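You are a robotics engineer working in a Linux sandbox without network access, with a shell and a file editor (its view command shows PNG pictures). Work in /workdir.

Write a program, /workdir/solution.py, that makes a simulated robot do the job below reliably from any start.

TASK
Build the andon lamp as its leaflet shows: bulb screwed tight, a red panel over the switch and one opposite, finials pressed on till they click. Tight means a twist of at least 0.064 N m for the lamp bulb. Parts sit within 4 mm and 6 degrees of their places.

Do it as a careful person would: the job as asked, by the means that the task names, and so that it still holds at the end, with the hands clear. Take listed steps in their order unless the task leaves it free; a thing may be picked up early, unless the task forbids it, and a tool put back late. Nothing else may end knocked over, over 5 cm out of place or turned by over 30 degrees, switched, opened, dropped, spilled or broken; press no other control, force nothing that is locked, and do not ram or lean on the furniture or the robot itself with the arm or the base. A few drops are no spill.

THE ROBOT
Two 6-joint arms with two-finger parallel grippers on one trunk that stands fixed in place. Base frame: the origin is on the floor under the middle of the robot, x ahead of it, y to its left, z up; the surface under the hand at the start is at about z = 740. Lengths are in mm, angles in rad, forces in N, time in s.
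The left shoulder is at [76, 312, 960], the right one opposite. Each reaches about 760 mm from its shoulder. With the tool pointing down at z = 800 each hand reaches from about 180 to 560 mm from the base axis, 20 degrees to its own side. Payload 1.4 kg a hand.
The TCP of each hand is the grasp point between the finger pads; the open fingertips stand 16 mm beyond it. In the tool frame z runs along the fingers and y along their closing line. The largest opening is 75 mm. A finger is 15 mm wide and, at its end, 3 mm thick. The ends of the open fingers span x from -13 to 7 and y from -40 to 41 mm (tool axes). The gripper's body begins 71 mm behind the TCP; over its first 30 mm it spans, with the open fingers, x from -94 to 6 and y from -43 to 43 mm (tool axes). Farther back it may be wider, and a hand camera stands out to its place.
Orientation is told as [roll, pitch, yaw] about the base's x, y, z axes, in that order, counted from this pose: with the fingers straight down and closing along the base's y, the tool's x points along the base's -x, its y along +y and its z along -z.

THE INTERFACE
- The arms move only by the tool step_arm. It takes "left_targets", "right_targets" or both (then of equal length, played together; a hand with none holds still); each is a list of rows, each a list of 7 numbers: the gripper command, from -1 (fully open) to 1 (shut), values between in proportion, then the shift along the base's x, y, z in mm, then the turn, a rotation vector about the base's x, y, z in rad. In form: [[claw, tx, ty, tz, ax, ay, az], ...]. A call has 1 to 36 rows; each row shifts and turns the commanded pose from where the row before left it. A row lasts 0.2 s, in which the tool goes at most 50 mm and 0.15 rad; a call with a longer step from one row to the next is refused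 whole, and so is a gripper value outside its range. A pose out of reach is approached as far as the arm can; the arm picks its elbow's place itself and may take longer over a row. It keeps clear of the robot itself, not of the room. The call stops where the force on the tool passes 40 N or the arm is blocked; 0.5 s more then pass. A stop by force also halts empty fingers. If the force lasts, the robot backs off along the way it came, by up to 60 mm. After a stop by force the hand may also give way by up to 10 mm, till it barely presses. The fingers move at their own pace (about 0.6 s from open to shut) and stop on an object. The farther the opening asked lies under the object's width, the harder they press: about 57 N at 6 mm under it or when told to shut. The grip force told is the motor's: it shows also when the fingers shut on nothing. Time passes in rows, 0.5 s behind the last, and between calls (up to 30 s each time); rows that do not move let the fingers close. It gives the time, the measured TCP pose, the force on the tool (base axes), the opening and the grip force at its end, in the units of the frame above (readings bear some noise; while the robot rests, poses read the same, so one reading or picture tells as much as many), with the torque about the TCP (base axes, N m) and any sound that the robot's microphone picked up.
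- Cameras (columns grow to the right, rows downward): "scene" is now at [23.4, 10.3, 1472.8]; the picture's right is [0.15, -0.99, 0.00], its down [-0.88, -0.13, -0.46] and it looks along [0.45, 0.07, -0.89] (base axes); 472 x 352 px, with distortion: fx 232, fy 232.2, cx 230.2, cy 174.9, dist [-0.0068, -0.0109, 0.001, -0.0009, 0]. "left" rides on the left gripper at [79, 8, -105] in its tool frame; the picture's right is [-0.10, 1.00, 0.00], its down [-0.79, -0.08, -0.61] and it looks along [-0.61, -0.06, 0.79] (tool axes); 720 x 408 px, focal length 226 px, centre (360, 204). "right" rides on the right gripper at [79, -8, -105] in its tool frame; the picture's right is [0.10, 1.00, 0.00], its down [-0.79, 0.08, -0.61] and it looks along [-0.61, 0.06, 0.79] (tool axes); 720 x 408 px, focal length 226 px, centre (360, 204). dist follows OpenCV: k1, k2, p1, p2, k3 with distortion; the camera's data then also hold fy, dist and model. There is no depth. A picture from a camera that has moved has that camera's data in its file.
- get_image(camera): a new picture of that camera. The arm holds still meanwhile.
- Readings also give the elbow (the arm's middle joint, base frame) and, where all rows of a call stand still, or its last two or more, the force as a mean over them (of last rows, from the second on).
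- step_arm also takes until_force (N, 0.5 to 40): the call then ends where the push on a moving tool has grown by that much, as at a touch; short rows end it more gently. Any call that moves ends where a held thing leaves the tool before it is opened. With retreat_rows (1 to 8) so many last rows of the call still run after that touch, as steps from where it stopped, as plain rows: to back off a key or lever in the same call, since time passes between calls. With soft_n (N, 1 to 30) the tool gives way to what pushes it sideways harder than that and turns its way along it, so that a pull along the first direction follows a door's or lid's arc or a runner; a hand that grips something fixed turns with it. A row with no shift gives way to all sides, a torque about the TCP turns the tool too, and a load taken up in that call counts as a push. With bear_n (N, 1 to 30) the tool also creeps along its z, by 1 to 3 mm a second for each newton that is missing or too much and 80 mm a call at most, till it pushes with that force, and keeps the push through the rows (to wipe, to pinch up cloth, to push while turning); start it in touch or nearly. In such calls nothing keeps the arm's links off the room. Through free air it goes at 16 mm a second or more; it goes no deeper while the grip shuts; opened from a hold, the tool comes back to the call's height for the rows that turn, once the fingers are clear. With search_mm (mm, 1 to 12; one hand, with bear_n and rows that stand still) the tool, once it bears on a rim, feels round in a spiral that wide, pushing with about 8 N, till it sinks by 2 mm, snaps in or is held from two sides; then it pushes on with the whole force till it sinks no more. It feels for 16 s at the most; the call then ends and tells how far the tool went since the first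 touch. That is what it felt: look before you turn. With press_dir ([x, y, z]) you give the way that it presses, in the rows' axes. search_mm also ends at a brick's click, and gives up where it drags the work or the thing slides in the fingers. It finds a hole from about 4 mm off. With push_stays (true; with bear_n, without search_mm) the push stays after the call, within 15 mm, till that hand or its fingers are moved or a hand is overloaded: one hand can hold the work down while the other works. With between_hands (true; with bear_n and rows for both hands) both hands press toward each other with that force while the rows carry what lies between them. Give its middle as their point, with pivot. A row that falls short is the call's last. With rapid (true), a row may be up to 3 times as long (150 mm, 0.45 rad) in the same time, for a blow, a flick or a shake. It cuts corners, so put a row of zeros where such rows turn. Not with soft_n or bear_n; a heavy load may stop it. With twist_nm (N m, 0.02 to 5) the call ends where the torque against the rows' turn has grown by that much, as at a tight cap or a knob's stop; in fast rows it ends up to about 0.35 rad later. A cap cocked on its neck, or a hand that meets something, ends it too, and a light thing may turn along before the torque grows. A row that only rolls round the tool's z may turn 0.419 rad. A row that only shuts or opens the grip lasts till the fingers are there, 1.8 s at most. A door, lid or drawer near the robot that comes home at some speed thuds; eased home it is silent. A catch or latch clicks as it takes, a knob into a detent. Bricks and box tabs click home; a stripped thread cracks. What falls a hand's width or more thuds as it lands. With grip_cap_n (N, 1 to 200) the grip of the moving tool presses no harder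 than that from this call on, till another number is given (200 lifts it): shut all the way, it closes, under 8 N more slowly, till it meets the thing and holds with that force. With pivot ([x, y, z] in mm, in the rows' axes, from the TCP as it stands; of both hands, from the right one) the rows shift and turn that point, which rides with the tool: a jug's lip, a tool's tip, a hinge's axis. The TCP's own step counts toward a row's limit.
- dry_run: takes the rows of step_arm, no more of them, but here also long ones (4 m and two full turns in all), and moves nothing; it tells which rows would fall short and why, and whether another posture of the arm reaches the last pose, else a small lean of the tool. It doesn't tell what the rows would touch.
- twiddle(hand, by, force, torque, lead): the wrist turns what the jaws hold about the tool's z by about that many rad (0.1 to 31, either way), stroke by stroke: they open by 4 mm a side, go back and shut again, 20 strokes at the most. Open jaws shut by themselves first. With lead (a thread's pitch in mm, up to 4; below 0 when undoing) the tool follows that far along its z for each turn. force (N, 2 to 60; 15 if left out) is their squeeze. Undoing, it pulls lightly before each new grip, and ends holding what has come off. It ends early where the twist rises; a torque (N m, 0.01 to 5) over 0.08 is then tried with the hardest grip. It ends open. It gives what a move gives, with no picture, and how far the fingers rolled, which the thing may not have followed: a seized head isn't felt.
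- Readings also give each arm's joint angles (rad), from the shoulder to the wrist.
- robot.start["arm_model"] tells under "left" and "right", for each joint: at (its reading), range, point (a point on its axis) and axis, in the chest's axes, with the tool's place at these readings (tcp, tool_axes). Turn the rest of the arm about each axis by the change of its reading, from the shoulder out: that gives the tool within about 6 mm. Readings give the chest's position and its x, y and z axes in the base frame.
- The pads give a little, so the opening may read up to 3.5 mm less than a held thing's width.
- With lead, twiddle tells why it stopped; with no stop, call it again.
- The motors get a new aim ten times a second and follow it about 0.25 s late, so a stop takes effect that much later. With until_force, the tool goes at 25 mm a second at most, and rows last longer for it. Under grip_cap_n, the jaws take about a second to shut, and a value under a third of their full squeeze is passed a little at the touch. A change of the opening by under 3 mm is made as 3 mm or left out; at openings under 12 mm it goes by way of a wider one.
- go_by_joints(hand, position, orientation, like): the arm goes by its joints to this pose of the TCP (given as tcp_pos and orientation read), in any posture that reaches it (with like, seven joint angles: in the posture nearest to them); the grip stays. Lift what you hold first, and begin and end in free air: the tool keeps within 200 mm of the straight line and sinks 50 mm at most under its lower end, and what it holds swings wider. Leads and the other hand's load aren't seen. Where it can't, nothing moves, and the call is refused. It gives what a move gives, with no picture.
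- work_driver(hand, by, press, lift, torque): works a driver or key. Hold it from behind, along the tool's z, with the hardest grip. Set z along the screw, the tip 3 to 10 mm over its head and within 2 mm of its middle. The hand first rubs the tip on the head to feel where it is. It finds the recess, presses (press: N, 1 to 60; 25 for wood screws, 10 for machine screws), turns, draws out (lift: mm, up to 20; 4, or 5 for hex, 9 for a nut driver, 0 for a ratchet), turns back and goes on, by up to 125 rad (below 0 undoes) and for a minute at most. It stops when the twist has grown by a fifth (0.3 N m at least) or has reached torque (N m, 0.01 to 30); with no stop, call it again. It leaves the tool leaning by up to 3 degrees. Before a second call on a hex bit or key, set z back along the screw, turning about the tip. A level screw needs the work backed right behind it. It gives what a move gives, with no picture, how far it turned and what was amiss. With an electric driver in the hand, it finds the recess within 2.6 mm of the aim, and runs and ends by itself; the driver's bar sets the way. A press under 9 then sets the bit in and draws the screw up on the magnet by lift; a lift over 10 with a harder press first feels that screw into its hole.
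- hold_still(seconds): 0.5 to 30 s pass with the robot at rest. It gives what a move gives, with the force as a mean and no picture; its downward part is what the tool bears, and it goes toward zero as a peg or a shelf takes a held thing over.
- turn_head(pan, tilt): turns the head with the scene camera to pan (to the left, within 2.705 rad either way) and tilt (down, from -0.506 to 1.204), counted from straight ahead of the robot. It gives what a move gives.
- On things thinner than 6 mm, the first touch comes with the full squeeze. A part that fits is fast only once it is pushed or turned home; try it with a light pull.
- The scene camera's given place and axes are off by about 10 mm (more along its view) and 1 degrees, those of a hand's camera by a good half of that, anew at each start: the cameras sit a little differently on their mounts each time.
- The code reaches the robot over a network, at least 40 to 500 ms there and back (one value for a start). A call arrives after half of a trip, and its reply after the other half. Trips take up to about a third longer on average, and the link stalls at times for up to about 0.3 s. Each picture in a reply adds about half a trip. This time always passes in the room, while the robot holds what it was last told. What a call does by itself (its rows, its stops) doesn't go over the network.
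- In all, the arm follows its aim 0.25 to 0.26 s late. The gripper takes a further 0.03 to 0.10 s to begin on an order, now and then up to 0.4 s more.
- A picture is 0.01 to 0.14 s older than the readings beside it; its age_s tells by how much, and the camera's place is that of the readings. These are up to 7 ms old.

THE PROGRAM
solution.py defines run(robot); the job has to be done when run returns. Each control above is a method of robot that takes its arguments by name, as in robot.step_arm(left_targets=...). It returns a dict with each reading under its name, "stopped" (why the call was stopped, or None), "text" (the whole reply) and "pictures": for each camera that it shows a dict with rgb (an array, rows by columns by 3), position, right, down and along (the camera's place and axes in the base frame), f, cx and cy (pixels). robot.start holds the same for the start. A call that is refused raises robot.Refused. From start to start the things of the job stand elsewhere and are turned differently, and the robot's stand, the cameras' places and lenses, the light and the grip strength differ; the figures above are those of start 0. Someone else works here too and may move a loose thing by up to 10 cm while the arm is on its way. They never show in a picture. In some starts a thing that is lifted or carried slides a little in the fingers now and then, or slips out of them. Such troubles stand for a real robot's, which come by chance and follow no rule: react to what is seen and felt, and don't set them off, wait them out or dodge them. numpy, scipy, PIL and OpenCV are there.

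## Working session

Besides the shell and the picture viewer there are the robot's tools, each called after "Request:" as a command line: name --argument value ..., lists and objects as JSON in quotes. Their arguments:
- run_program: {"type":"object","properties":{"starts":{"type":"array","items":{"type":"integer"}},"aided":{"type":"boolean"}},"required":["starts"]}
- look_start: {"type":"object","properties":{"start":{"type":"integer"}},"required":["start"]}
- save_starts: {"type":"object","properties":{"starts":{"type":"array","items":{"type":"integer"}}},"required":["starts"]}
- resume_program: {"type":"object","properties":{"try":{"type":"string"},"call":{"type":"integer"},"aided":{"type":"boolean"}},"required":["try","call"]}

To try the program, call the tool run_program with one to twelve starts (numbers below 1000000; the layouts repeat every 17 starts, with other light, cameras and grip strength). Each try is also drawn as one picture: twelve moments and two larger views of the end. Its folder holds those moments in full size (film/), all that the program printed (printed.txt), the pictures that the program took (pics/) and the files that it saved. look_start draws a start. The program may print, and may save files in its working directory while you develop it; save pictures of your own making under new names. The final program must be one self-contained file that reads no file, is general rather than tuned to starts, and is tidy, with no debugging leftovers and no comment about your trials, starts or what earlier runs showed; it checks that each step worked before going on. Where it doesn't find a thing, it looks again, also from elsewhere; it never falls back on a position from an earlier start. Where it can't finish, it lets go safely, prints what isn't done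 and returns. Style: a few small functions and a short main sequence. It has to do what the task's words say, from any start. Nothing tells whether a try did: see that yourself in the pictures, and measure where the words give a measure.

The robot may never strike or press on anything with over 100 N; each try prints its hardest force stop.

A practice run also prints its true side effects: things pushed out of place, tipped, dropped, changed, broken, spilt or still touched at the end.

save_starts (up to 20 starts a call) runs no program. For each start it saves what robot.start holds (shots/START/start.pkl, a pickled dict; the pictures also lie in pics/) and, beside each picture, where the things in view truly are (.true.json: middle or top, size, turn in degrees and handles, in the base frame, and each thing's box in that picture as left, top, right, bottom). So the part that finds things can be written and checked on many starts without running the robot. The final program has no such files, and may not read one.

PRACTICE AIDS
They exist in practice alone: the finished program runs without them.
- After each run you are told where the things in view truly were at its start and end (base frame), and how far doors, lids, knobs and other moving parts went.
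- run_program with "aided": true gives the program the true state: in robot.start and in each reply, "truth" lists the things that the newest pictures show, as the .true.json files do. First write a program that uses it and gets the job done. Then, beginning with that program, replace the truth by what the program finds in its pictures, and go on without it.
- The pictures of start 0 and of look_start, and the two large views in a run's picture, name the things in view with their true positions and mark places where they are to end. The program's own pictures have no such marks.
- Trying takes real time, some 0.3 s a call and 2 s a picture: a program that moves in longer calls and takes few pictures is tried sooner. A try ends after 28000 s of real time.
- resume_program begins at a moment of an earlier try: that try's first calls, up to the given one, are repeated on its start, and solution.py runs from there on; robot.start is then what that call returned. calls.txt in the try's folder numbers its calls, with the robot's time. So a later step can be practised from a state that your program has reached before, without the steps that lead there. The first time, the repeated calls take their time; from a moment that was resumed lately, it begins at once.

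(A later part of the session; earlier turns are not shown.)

```bash
cd /workdir && wc -l src/*.py && cat src/a_geometry.py src/b_parts.py
```

```text
  139 src/a_geometry.py
   91 src/b_parts.py
  263 src/c_vision.py
   49 src/d_kinematics.py
  166 src/e_arm.py
  117 src/f_room.py
  174 src/g_bench.py
   56 src/h_find.py
  212 src/i_detect.py
  149 src/j_plan.py
   54 src/k_seats.py
   63 src/l_survey.py
  245 src/m_handle.py
   13 src/z_main.py
 1791 total
"""Builds the andon lamp with two soft, uncalibrated arms.

Everything is measured by fitting solid models to the edges in the pictures.
Poses are 4x4 matrices in mm.  The world frame stands on the board under the
middle of the lamp base, with z up and the switch on the -x side.
"""
import functools
import itertools

import cv2
import numpy as np
from scipy.linalg import block_diag
from scipy.sparse.csgraph import dijkstra
from scipy.spatial import ConvexHull
from scipy.spatial.transform import Rotation

# ---------------------------------------------------------------- poses

inv = np.linalg.inv
norm = np.linalg.norm
X, Y, Z = np.eye(3)
RANDOM = np.random.default_rng(0)


def pose(shift=(0, 0, 0), turn=(0, 0, 0)):
    """The pose with this origin and this rotation vector."""
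    T = np.eye(4)
    T[:3, :3] = cv2.Rodrigues(np.array(turn, float))[0]
    T[:3, 3] = shift
    return T


def twist(T):
    """Shift and rotation vector of a pose, as six numbers."""
    return np.r_[T[:3, 3], Rotation.from_matrix(T[:3, :3]).as_rotvec()]


def nudged(T, step):
    """T shifted and turned about its own origin, along the outer axes."""
    out = pose(turn=step[3:]) @ T
    out[:3, 3] = T[:3, 3] + step[:3]
    return out


def gap(A, B):
    """The step that nudges A onto B."""
    return np.r_[B[:3, 3] - A[:3, 3], twist(B @ inv(A))[3:]]


def slid(distance, way):
    """Shifts along a direction, for any array of distances."""
    T = np.tile(np.eye(4), np.shape(distance) + (1, 1))
    T[..., :3, 3] = np.multiply.outer(distance, way)
    return T


def raised(T, height):
    return slid(height, Z) @ T


def frame(x, y, z, origin):
    T = np.eye(4)
    T[:3] = np.column_stack([x, y, z, origin])
    return T


def apply(T, points):
    return points @ T[:3, :3].T + T[:3, 3]


def slopes(function, size):
    """Derivatives of a pose-valued function of some numbers about zero, one column each."""
    centre = function(np.zeros(size))
    return np.array([gap(centre, function(1e-4 * e)) for e in np.eye(size)]).T / 1e-4


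def unit(v):
    return v / np.maximum(norm(v, axis=-1, keepdims=True), 1e-9)


# ---------------------------------------------------------------- solids

COLOURS = dict(
    room=(170, 140, 110), table=(220, 188, 133), felt=(178, 173, 158), dark=(175, 118, 88),
    light=(243, 228, 186), hole=(35, 25, 20), green=(119, 217, 136), white=(240, 237, 232),
    glass=(240, 235, 222), steel=(180, 165, 150), brass=(204, 164, 68), red=(235, 108, 70),
    cream=(240, 218, 180), black=(60, 55, 55), post=(130, 82, 62), groove=(65, 40, 30))
MATERIAL = {name: i for i, name in enumerate(COLOURS)}
LOG_COLOUR = np.log(np.array(list(COLOURS.values())) + 25.0)
MAX_FACES = 18


def box(material, x, y, z):
    """A block; each span is (from, to), or a width that is centred on zero."""
    spans = [(-s / 2, s / 2) if np.isscalar(s) else s for s in (x, y, z)]
    return [(material, np.array(list(itertools.product(*spans)), float))]


def lathe(material, profile, at=(0, 0)):
    """A round body along z from a profile of (diameter, height) pairs."""
    a = np.arange(16) * np.pi / 8
    rings = [np.c_[at[0] + 0.505 * d * np.cos(a), at[1] + 0.505 * d * np.sin(a), np.full(16, z)]
             for d, z in profile]
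    return [(material, np.r_[low, high]) for low, high in zip(rings, rings[1:])]


def placed(solids, T):
    return [(material, apply(T, points)) for material, points in solids]


def faces_and_edges(points):
    """Planes of a convex hull, and its edges with the normals on their two sides."""
    hull = ConvexHull(points)
    _, first, face = np.unique(hull.equations.round(4) + 0.0, axis=0,
                               return_index=True, return_inverse=True)
    planes, face, edges = hull.equations[first], face.ravel(), []
    for i, k in itertools.product(range(len(face)), range(3)):
        j = hull.neighbors[i, k]
        if face[i] < face[j]:
            a, b = points[np.delete(hull.simplices[i], k)]
            stops = np.linspace(a, b, int(norm(b - a) // 50) + 2)
            edges += [[*ends, *planes[[face[i], face[j]], :3]] for ends in zip(stops, stops[1:])]
    return planes, edges


class Shape:
    """A rigid body made of convex solids."""

    def __init__(self, solids):
        self.solids = solids
        hulls = [faces_and_edges(points) for _, points in solids]
        self.planes = np.array([np.resize(planes, (MAX_FACES, 4)) for planes, _ in hulls])
        self.edges = np.array([edge for _, edges in hulls for edge in edges])
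        self.material = np.array([MATERIAL[material] for material, _ in solids])
        self.corners = np.array([box(None, *zip(p.min(0), p.max(0)))[0][1] for _, p in solids])
        self.points = np.concatenate([points for _, points in solids])

    def planes_at(self, T):
        return self.planes @ inv(T)


# ---------------------------------------------------------------- the kit and the gripper

CORNERS = list(itertools.product((1, -1), repeat=2))
BASE_TOP, RECESS_FLOOR, POCKET_FLOOR, TABLE_TOP = 35.3, 29.7, 13.2, -11.0
FELT = (-206.0, 124.8), (-445.5, 445.5)
STANDS = [(75, -170 - 60 * k) for k in range(4)]
RACKS = [(-157 + 70 * k, 170) for k in range(4)]
RING = (-19.6, -350.2)


def rim(material, outer, inner, z):
    """A square frame round a rectangular hole."""
    solids = []
    for s in (1, -1):
        solids += box(material, sorted((s * inner[0] / 2, s * outer / 2)), outer, z)
        solids += box(material, inner[0], sorted((s * inner[1] / 2, s * outer / 2)), z)
    return solids


def base_solids():
    solids = rim("dark", 142.5, (57, 57), (0, BASE_TOP)) + rim("post", 57, (30.6, 46.4), (0, RECESS_FLOOR))
    solids += box("post", 30.6, 46.4, (0, POCKET_FLOOR)) + box("brass", (-71.8, -71.25), 44, (7, 26))
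    for a, b in CORNERS:
        solids += placed(box("hole", 11.9, 11.9, (-1, 0.02)), pose([55 * a, 55 * b, BASE_TOP]))
    return solids


def stand_solids():
    solids = []
    for stand in STANDS:
        solids += placed(box("light", 21.2, 21.2, (0, 18.6)), pose([*stand, 0]))
    for (x, y), (a, b) in itertools.product(RACKS, CORNERS):
        solids += placed(box("light", 5.0, 11.6, (0, 19.3)), pose([x + 4.6 * a, y + 38 * b, 0]))
    return solids + lathe("light", [(30.4, 0), (30.4, 14)], RING) + lathe("post", [(17, 13), (17, 14.02)], RING)


def post_solids():
    solids = box("post", 11, 11, (-88, -67.6)) + box("groove", 9.6, 9.6, (-67.6, 56.5))
    for a, b in CORNERS:
        solids += placed(box("post", 6.7, 6.7, (-67.6, 56.5)), pose([5.9 * a, 5.9 * b, 0]))
    return solids + lathe("light", [(7, 56.5), (7, 88)])


def rail_solids(material, low):
    holes = [lathe("hole", [(8.1, low - 0.02), (8.1, low + 11.02)], (x, 0))[0] for x in (55, -55)]
    return box(material, 156, 18.2, (low, low + 11)) + holes


def finger_solids(side, carriage):
    """A finger with its pad in the plane y = 0, on the side of y with the given sign."""
    bend = [(5.4, 0, -10), (5.4, 7.7, -10), (-28.5, 7.7, -10), (-28.5, 0.7, -10)]
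    tip = [(5.7, 0, 16), (5.7, 2.7, 16), (-6.4, 2.7, 16), (-6.4, 0, 16)]
    root = [(9, 4, -62.1), (9, 22.7, -62.1), (-60, 23.2, -62.1), (-78.2, 4.8, -62.1), (5.5, 23.3, -46.9)]
    solids = [("black", np.array(bend + tip, float)), ("black", np.array(bend + root, float))]
    if carriage:
        solids += box("black", (-62.4, 5.6), (4, 23.8), (-66.7, -62.1))
        solids += box("black", (-12, 5.6), (-34.8, 4), (-66.7, -62.1))
        solids += box("black", (-12, 3.6), (-34.8, -5), (-74, -66.7))
    return placed(solids, np.diag([1, side, 1, 1]))


def palm_solids(side):
    outline = [(-8, -38.1), (-8, 42.7), (-46, -38.2), (-46, 38), (-80, -36), (-80, 36)]
    plate = np.array([(x, y, z) for x, y in outline for z in (-84, -78.5)])
    solids = box("black", (-22, -1.7), (-37, 43.6), (-78.5, -70.8)) + [("black", plate)]
    return placed(solids, np.diag([1, side, 1, 1]))


MOTOR = Shape(lathe("black", [(62, -190), (62, -85)], (-44, 0)))
BRACKET = Shape(box("black", (-15, 70), 40, (-140, -105)) + box("black", (62, 104), 56, (-138, -93)))
SHAPES = {
    "table": Shape(box("table", (-300, 400), 1500, (-60, TABLE_TOP))),
    "board": Shape(box("felt", *FELT, (-1, 0)) + box("light", (-209.4, 128.2), 897.8, (TABLE_TOP, -2))),
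    "stands": Shape(stand_solids()),
    "base": Shape(base_solids()),
    "bin": Shape(box("brass", (154, 390), (-581, -274), (TABLE_TOP, 70))),
    "leaflet": Shape(placed(box("white", 2, 422.5, (0, 304.5)), pose(turn=0.51 * Y))),
    "battery": Shape(box("green", 46, 30, 17)),
    "holder": Shape(box("white", 56, 56, (-15.5, -6.3)) + lathe("white", [(26.5, -6.3), (26.5, 15.5)])
                    + lathe("post", [(17, 14), (17, 15.52)])),
    "bulb": Shape(lathe("steel", [(14.4, -32), (14.4, -13.5)])
                  + lathe("glass", [(14, -13.5), (32, 1.2), (32, 19.8), (16, 32)])),
    "post": Shape(post_solids()),
    "red panel": Shape(box("light", 99, 4, 124) + box("red", 83, 4.04, 108)),
    "cream panel": Shape(box("light", 99, 4, 124) + box("cream", 83, 4.04, 108)),
    "plain rail": Shape(rail_solids("dark", -5.5)),
    "lipped rail": Shape(rail_solids("light", 0) + box("light", 89, 18.2, (-11, 0))),
    "finial": Shape(lathe("brass", [(15.6, -9.1), (15.6, 1.8), (14, 4.8), (9.6, 7.7), (1, 9.6)])),
}
```

```bash
cd /workdir && cat src/c_vision.py src/d_kinematics.py
```

```text
# ---------------------------------------------------------------- fitting models to pictures

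class View:
    """One picture, with the pose of the camera that took it."""

    def __init__(self, picture):
        self.f, self.centre = picture["f"], np.array([picture["cx"], picture["cy"]]) - 0.5
        self.rgb = picture["rgb"]
        if "dist" in picture:
            K = np.array([[self.f, 0, self.centre[0]], [0, self.f, self.centre[1]], [0, 0, 1]])
            self.rgb = cv2.undistort(self.rgb, K, np.array(picture["dist"]))
        self.size = np.array(self.rgb.shape[1::-1])
        self.told = frame(*(unit(np.array(picture[k])) for k in ("right", "down", "along")),
                          picture["position"])
        self.pose = self.told
        self.blurred = {}

    def smooth(self, sigma):
        if sigma not in self.blurred:
            self.blurred[sigma] = cv2.GaussianBlur(self.rgb.astype(np.float32), (0, 0), sigma)
        return self.blurred[sigma]

    def sample(self, uv, sigma=0.6):
        """Colours at the pixels uv[rows, columns]."""
        uv = uv.astype(np.float32)
        return cv2.remap(self.smooth(sigma), uv[..., 0], uv[..., 1], cv2.INTER_LINEAR,
                         borderMode=cv2.BORDER_REPLICATE)

    def sees(self, bodies):
        """The bodies of the world in the camera's frame."""
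        world = inv(self.pose)
        return [(shape, world @ T) for shape, T in bodies]

    def project(self, p):
        return self.centre + self.f * p[..., :2] / np.maximum(p[..., 2:], 1.0)

    def rays(self, uv):
        return np.c_[(uv - self.centre) / self.f, np.ones(len(uv))]

    def holds(self, uv, border=3):
        return ((uv > border) & (uv < self.size - 1 - border)).all(-1)

    def cast(self, bodies, uv):
        """Depth, body, material and normal of what each pixel shows.

        bodies lists (shape, pose in the camera's frame).
        """
        planes = np.concatenate([s.planes_at(T) for s, T in bodies]).astype(np.float32)
        corners = np.concatenate([apply(T, s.corners) for s, T in bodies])
        owner = np.concatenate([np.full(len(s.planes), i) for i, (s, _) in enumerate(bodies)])
        materials = np.concatenate([s.material for s, _ in bodies])
        seen, ahead = self.project(corners), corners[..., 2] > 1
        low = np.where(ahead.all(1)[:, None], seen.min(1), -np.inf)
        high = np.where(ahead.all(1)[:, None], seen.max(1), np.inf)
        u, v = uv[:, :1], uv[:, 1:]
        ray, solid = np.nonzero((u > low[:, 0]) & (u < high[:, 0]) & (v > low[:, 1])
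                                & (v < high[:, 1]) & ahead.any(1))
        p = planes[solid]
        slope = (p[..., :3] @ self.rays(uv).astype(np.float32)[ray, :, None])[..., 0] + 1e-12
        reach = -p[..., 3] / slope
        entry = np.where(slope < 0, reach, -1e9)
        near = entry.max(1)
        hits = np.flatnonzero((near < np.where(slope > 0, reach, 1e9).min(1)) & (near > 1))
        hits = hits[np.argsort(-near[hits])]
        depth, body = np.full(len(uv), 1e4), np.full(len(uv), -1)
        material, normal = np.zeros(len(uv), int), np.zeros((len(uv), 3))
        depth[ray[hits]], body[ray[hits]] = near[hits], owner[solid[hits]]
        material[ray[hits]] = materials[solid[hits]]
        normal[ray[hits]] = p[hits, entry[hits].argmax(1), :3]
        return depth, body, material, normal


def edge_points(view, shape, T, spacing):
    """Points along the edges of a body that face the camera, with the edges' directions."""
    a, b = apply(T, shape.edges[:, 0]), apply(T, shape.edges[:, 1])
    normals = shape.edges[:, 2:] @ T[:3, :3].T
    facing = np.einsum("ijk,ik->ij", normals, a) < 0
    sharp = (normals[:, 0] * normals[:, 1]).sum(1) < 0.5
    wanted = (facing[:, 0] != facing[:, 1]) | (facing.all(1) & sharp)
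    pixels = norm(np.cross(b - a, unit(a + b)), axis=1) * view.f / np.maximum(norm(a + b, axis=1) / 2, 50)
    total = np.cumsum(np.minimum(pixels, 600) * wanted)
    marks = np.arange(spacing / 2, total[-1], spacing)
    edge = np.searchsorted(total, marks)
    along = (total[edge] - marks) / np.minimum(pixels, 600)[edge]
    start, span = shape.edges[edge, 0], shape.edges[edge, 1] - shape.edges[edge, 0]
    return start + along[:, None] * span, unit(span)


class Outline:
    """The visible edge points of some bodies in a view, with the colour step expected at each."""

    def __init__(self, view, bodies, others, spacing):
        self.view = view
        found = [edge_points(view, shape, T, spacing) for shape, T in bodies]
        body = np.concatenate([np.full(len(p), i) for i, (p, _) in enumerate(found)])
        local = np.concatenate([p for p, _ in found])
        point = np.concatenate([apply(T, p) for (_, T), (p, _) in zip(bodies, found)])
        way = np.concatenate([d @ T[:3, :3].T for (_, T), (_, d) in zip(bodies, found)])
        uv = view.project(point)
        normal = unit(view.project(point + 0.1 * way) - uv) @ [[0, 1], [-1, 0]]
        keep = np.flatnonzero(view.holds(uv) & (point[:, 2] > 20))
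        offsets = np.array([-1.6, -0.1, 0.1, 1.6])[:, None, None]
        probes = (uv[keep] + offsets * normal[keep]).reshape(-1, 2)
        depth, owner, material, face = (a.reshape(4, len(keep), *a.shape[1:])
                                        for a in view.cast(bodies + others, probes))
        up = inv(view.pose)[:3, 2]
        colour = LOG_COLOUR[material] + np.where(owner < 0, 0, 0.35 * (face @ up - 1))[..., None]
        step, at_edge = colour[3] - colour[0], colour[2] - colour[1]
        z = point[keep, 2]
        own = ((owner[1:3] == body[keep]) & (abs(depth[1:3] - z) < 1 + 0.01 * z)).any(0)
        own &= depth[1:3].min(0) > z - 1 - 0.01 * z
        jump = abs(depth[2] - depth[1]) > 4 + 0.02 * z
        fold = (face[1] * face[2]).sum(1) < 0.5
        good = own & ((norm(at_edge, axis=1) > 0.15) | jump | fold) & (norm(step - at_edge, axis=1) < 0.5)
        good &= (material[[0, 3]] != MATERIAL["black"]).any(0)
        backdrop = (owner[[0, 3]] < 0).any(0)
        self.signed = (norm(step, axis=1) > np.where(backdrop, 0.9, 0.3))[good]
        self.step = unit(step[good])
        self.weight = np.where(norm(step, axis=1) > 0.3, 1.0, np.where(backdrop, 0.6, 0.3))[good]
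        keep = keep[good]
        self.body, self.local, self.normal = body[keep], local[keep], normal[keep]

    def __len__(self):
        return len(self.body)

    def pixels(self, poses):
        T = np.array(poses)[self.body]
        return self.view.project(np.einsum("nij,nj->ni", T[:, :3, :3], self.local) + T[:, :3, 3])

    def contrast(self, before, after):
        """How much the colours on the two sides of each point look like its edge."""
        step = np.log((after + 25) / (before + 25))
        along = np.einsum("nkc,nc->nk", step, self.step)
        size = np.sqrt(np.einsum("nkc,nkc->nk", step, step))
        return np.where(self.signed[:, None], np.maximum(along, 0), size)

    def scores(self, uv, sigma):
        """Edge scores from 0 to 1 at trial pixels uv[point, trial]."""
        reach = max(1.0, sigma) * self.normal[:, None]
        c = self.contrast(self.view.sample(uv - reach, sigma), self.view.sample(uv + reach, sigma))
        return c / (c + 0.25)

    def measure(self, uv, reach):
        """Offset along the normal to the nearest good edge, and the trust in it."""
        s = np.arange(-reach - 1.5, reach + 1.51, 0.25)
        line = uv[:, None] + s[:, None] * self.normal[:, None]
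        side = self.normal[:, None, ::-1] * [1, -1]
        colours = sum(self.view.sample(line + k * side) for k in (-1, 0, 1)) / 3
        before, after, s = colours[:, :-6], colours[:, 6:], s[3:-3]
        contrast = self.contrast(before, after)
        slope = norm(after - before, axis=2) * (contrast > 0.02)
        peak = (slope[:, 1:-1] >= slope[:, :-2]) & (slope[:, 1:-1] > slope[:, 2:])
        merit = peak * np.sqrt(contrast[:, 1:-1]) * np.exp(-0.5 * (s[1:-1] / (0.7 * reach)) ** 2)
        i, k = np.arange(len(uv)), merit.argmax(1) + 1
        low, mid, high = slope[i, k - 1], slope[i, k], slope[i, k + 1]
        offset = s[k] + 0.125 * np.clip((high - low) / (2 * mid - low - high + 1e-6), -1, 1)
        trust = np.clip((contrast[i, k] - 0.04) / 0.2, 0, 1) * (merit.max(1) > 0)
        return offset, trust


class Fit:
    """Fits the numbers x of a model to pictures, given a normal prior about zero.

    model(x) gives, for each view, the (shape, pose in the camera's frame) to be
    matched; others holds what may hide them or lie behind them.  faith tells how
    much each body counts in the fine fit.
    """

    def __init__(self, views, model, others, sigma, spacing=4.0, faith=None):
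        self.views, self.model, self.others, self.spacing = views, model, others, spacing
        self.faith = np.ones(99) if faith is None else np.array(faith)
        sigma = np.array(sigma, float)
        self.root = np.diag(sigma) if sigma.ndim == 1 else np.linalg.cholesky(sigma)
        self.y = np.zeros(len(sigma))
        self.information = np.eye(len(sigma))

    @property
    def x(self):
        return self.root @ self.y

    @property
    def covariance(self):
        return self.root @ inv(self.information) @ self.root.T

    def trace(self, spacing):
        outlines = [Outline(view, bodies, others, spacing)
                    for view, bodies, others in zip(self.views, self.model(self.x), self.others)]
        self.outlines = outlines
        return sum(map(len, outlines)) > 3

    def pixels(self, y):
        return [o.pixels([T for _, T in bodies])
                for o, bodies in zip(self.outlines, self.model(self.root @ y))]

    def linearised(self):
        """For each view that shows something: outline, pixels and their derivatives."""
        uv = self.pixels(self.y)
        moved = [self.pixels(self.y + 0.01 * e) for e in np.eye(len(self.y))]
        return [(o, uv[i], np.stack([100 * (m[i] - uv[i]) for m in moved], -1))
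                for i, o in enumerate(self.outlines) if len(o)]

    def search(self, blurs=(3.0, 2.0, 1.2), trials=400, spread=1.0):
        """Coarse alignment by sampling, from blurred to sharp."""
        cover = np.eye(len(self.y)) * spread ** 2
        for sigma in blurs:
            if not self.trace(2 * self.spacing):
                break
            terms, mean = self.linearised(), np.zeros(len(self.y))
            total = sum(o.weight.sum() for o, _, _ in terms)
            for _ in range(3):
                steps = RANDOM.multivariate_normal(mean, cover, trials)
                steps[0] = mean
                score = sum(o.weight @ o.scores(uv[:, None] + (J @ steps.T).transpose(0, 2, 1), sigma)
                            for o, uv, J in terms) / total
                best = steps[np.argsort(0.003 * ((self.y + steps) ** 2).sum(1) - score)[:trials // 20]]
                mean = best[:trials // 60].mean(0)
                cover = 0.3 * cover + (best - mean).T @ (best - mean) / len(best)
            self.y = self.y + mean
        return self

    def unsure(self):
        """By about how many pixels the prior leaves the outlines open."""
        if not self.trace(3 * self.spacing):
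            return 0
        return np.percentile(np.concatenate([norm(J, axis=(1, 2)) for _, _, J in self.linearised()]), 80)

    def align(self):
        """Searches as widely as the prior asks for, then refines."""
        unsure = self.unsure()
        blurs = [blur for blur in (8, 5, 3, 2, 1.2) if blur < 0.8 * unsure]
        return self.search(blurs, 900 if unsure > 8 else 300).refine()

    def refine(self, reaches=(3.0, 2.0, 1.5)):
        """Robust least squares on the edges found near the model's own."""
        for reach in reaches:
            if not self.trace(self.spacing):
                break
            terms = self.linearised()
            J = np.concatenate([np.einsum("ni,nik->nk", o.normal, D) for o, _, D in terms])
            offset, trust = np.concatenate([o.measure(uv, reach) for o, uv, _ in terms], axis=1)
            trust = trust * np.concatenate([self.faith[o.body] * o.weight / np.sqrt(1 + np.bincount(o.body)[o.body] / 60)
                                            for o, _, _ in terms])
            step = np.zeros(len(self.y))
            for scale in reach * np.array([0.6, 0.4, 0.3, 0.3]):
                w = trust / (1 + ((offset - J @ step) / scale) ** 2) ** 2 / 0.7 ** 2
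                self.information = np.eye(len(step)) + J.T @ (w[:, None] * J)
                step = np.linalg.solve(self.information, J.T @ (w * offset) - self.y)
            self.y = self.y + step
        return self

    def support(self):
        """For each body: the share of its visible outline that the pictures confirm, and its length."""
        self.trace(self.spacing)
        count = len(self.model(self.x)[0])
        found, total = np.zeros(count), np.zeros(count)
        for o, uv in zip(self.outlines, self.pixels(self.y)):
            if len(o):
                offset, trust = o.measure(uv, 2.0)
                found += np.bincount(o.body, o.weight * trust * np.exp(-(offset / 0.9) ** 2), count)
                total += np.bincount(o.body, o.weight, count)
        return found / (total + 2), total * self.spacing


# ---------------------------------------------------------------- kinematics

LOWEST = np.array([-2.583, -1.536, 0.035, -1.536, 0.035, -2.059])
HIGHEST = np.array([3.019, 2.059, 3.054, 1.536, 3.107, 2.059])
UPPER_ARM, FOREARM, FOREARM_BEND, WRIST = 264.0, 252.24, 0.2402, 74.0
TOOL_DOWN = np.diag([-1.0, 1, -1, 1])
FLANGE = TOOL_DOWN @ pose([44, 0, 166.3])


def spin(axis, angle):
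    """Turns about a coordinate axis, for any array of angles."""
    i, j = (axis + 1) % 3, (axis + 2) % 3
    T = np.tile(np.eye(4), np.shape(angle) + (1, 1))
    T[..., i, i] = T[..., j, j] = np.cos(angle)
    T[..., j, i], T[..., i, j] = np.sin(angle), -np.sin(angle)
    return T


def links(side, q):
    """Poses of forearm, wrist and tool in the robot's frame, for joint angles q[..., 6]."""
    q = np.moveaxis(q, -1, 0)
    shoulder = pose([60, 300 * side, 960]) @ spin(2, -side * q[0]) @ pose(20 * X) @ spin(1, q[1])
    forearm = shoulder @ pose(UPPER_ARM * Z) @ spin(1, q[2] - np.pi / 2)
    wrist = forearm @ pose([245, 0, 60]) @ spin(1, q[3] - np.pi / 2) @ pose(-WRIST * Z)
    return forearm, wrist, wrist @ spin(0, side * (q[4] - np.pi / 2)) @ spin(2, side * q[5]) @ FLANGE


def joint_angles(side, T):
    """Joint angles for tool poses T[..., 4, 4]; out of reach, the arm comes out stretched."""
    wrist = T @ inv(FLANGE)
    x, y, z = np.moveaxis(wrist[..., :3, 3] - [60, 300 * side, 960], -1, 0)
    heading = np.arctan2(y, x)
    R = spin(2, -heading) @ wrist
    pitch, roll = np.arctan2(R[..., 0, 2], R[..., 2, 2]), np.arctan2(R[..., 1, 0], R[..., 1, 1])
    lean = -np.arcsin(np.clip(R[..., 1, 2], -1, 1))
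    out, up = np.hypot(x, y) - 20 + WRIST * np.sin(pitch), z + WRIST * np.cos(pitch)
    span = np.hypot(out, up)
    bend = np.arccos(np.clip((span ** 2 - UPPER_ARM ** 2 - FOREARM ** 2) / (2 * UPPER_ARM * FOREARM), -1, 1))
    shoulder = np.arctan2(out, up) - np.arctan2(FOREARM * np.sin(bend), UPPER_ARM + FOREARM * np.cos(bend))
    elbow = bend + FOREARM_BEND
    return np.stack([-side * heading, shoulder, elbow, pitch - shoulder - elbow + np.pi,
                     side * lean + np.pi / 2, side * roll], -1)


def reach_left(q):
    """How far joint angles lie inside their limits, and from the stretched elbow, in rad."""
    return np.minimum(np.minimum(q - LOWEST, HIGHEST - q).min(-1), 0.5 * (q[..., 2] - FOREARM_BEND - 0.15))
```

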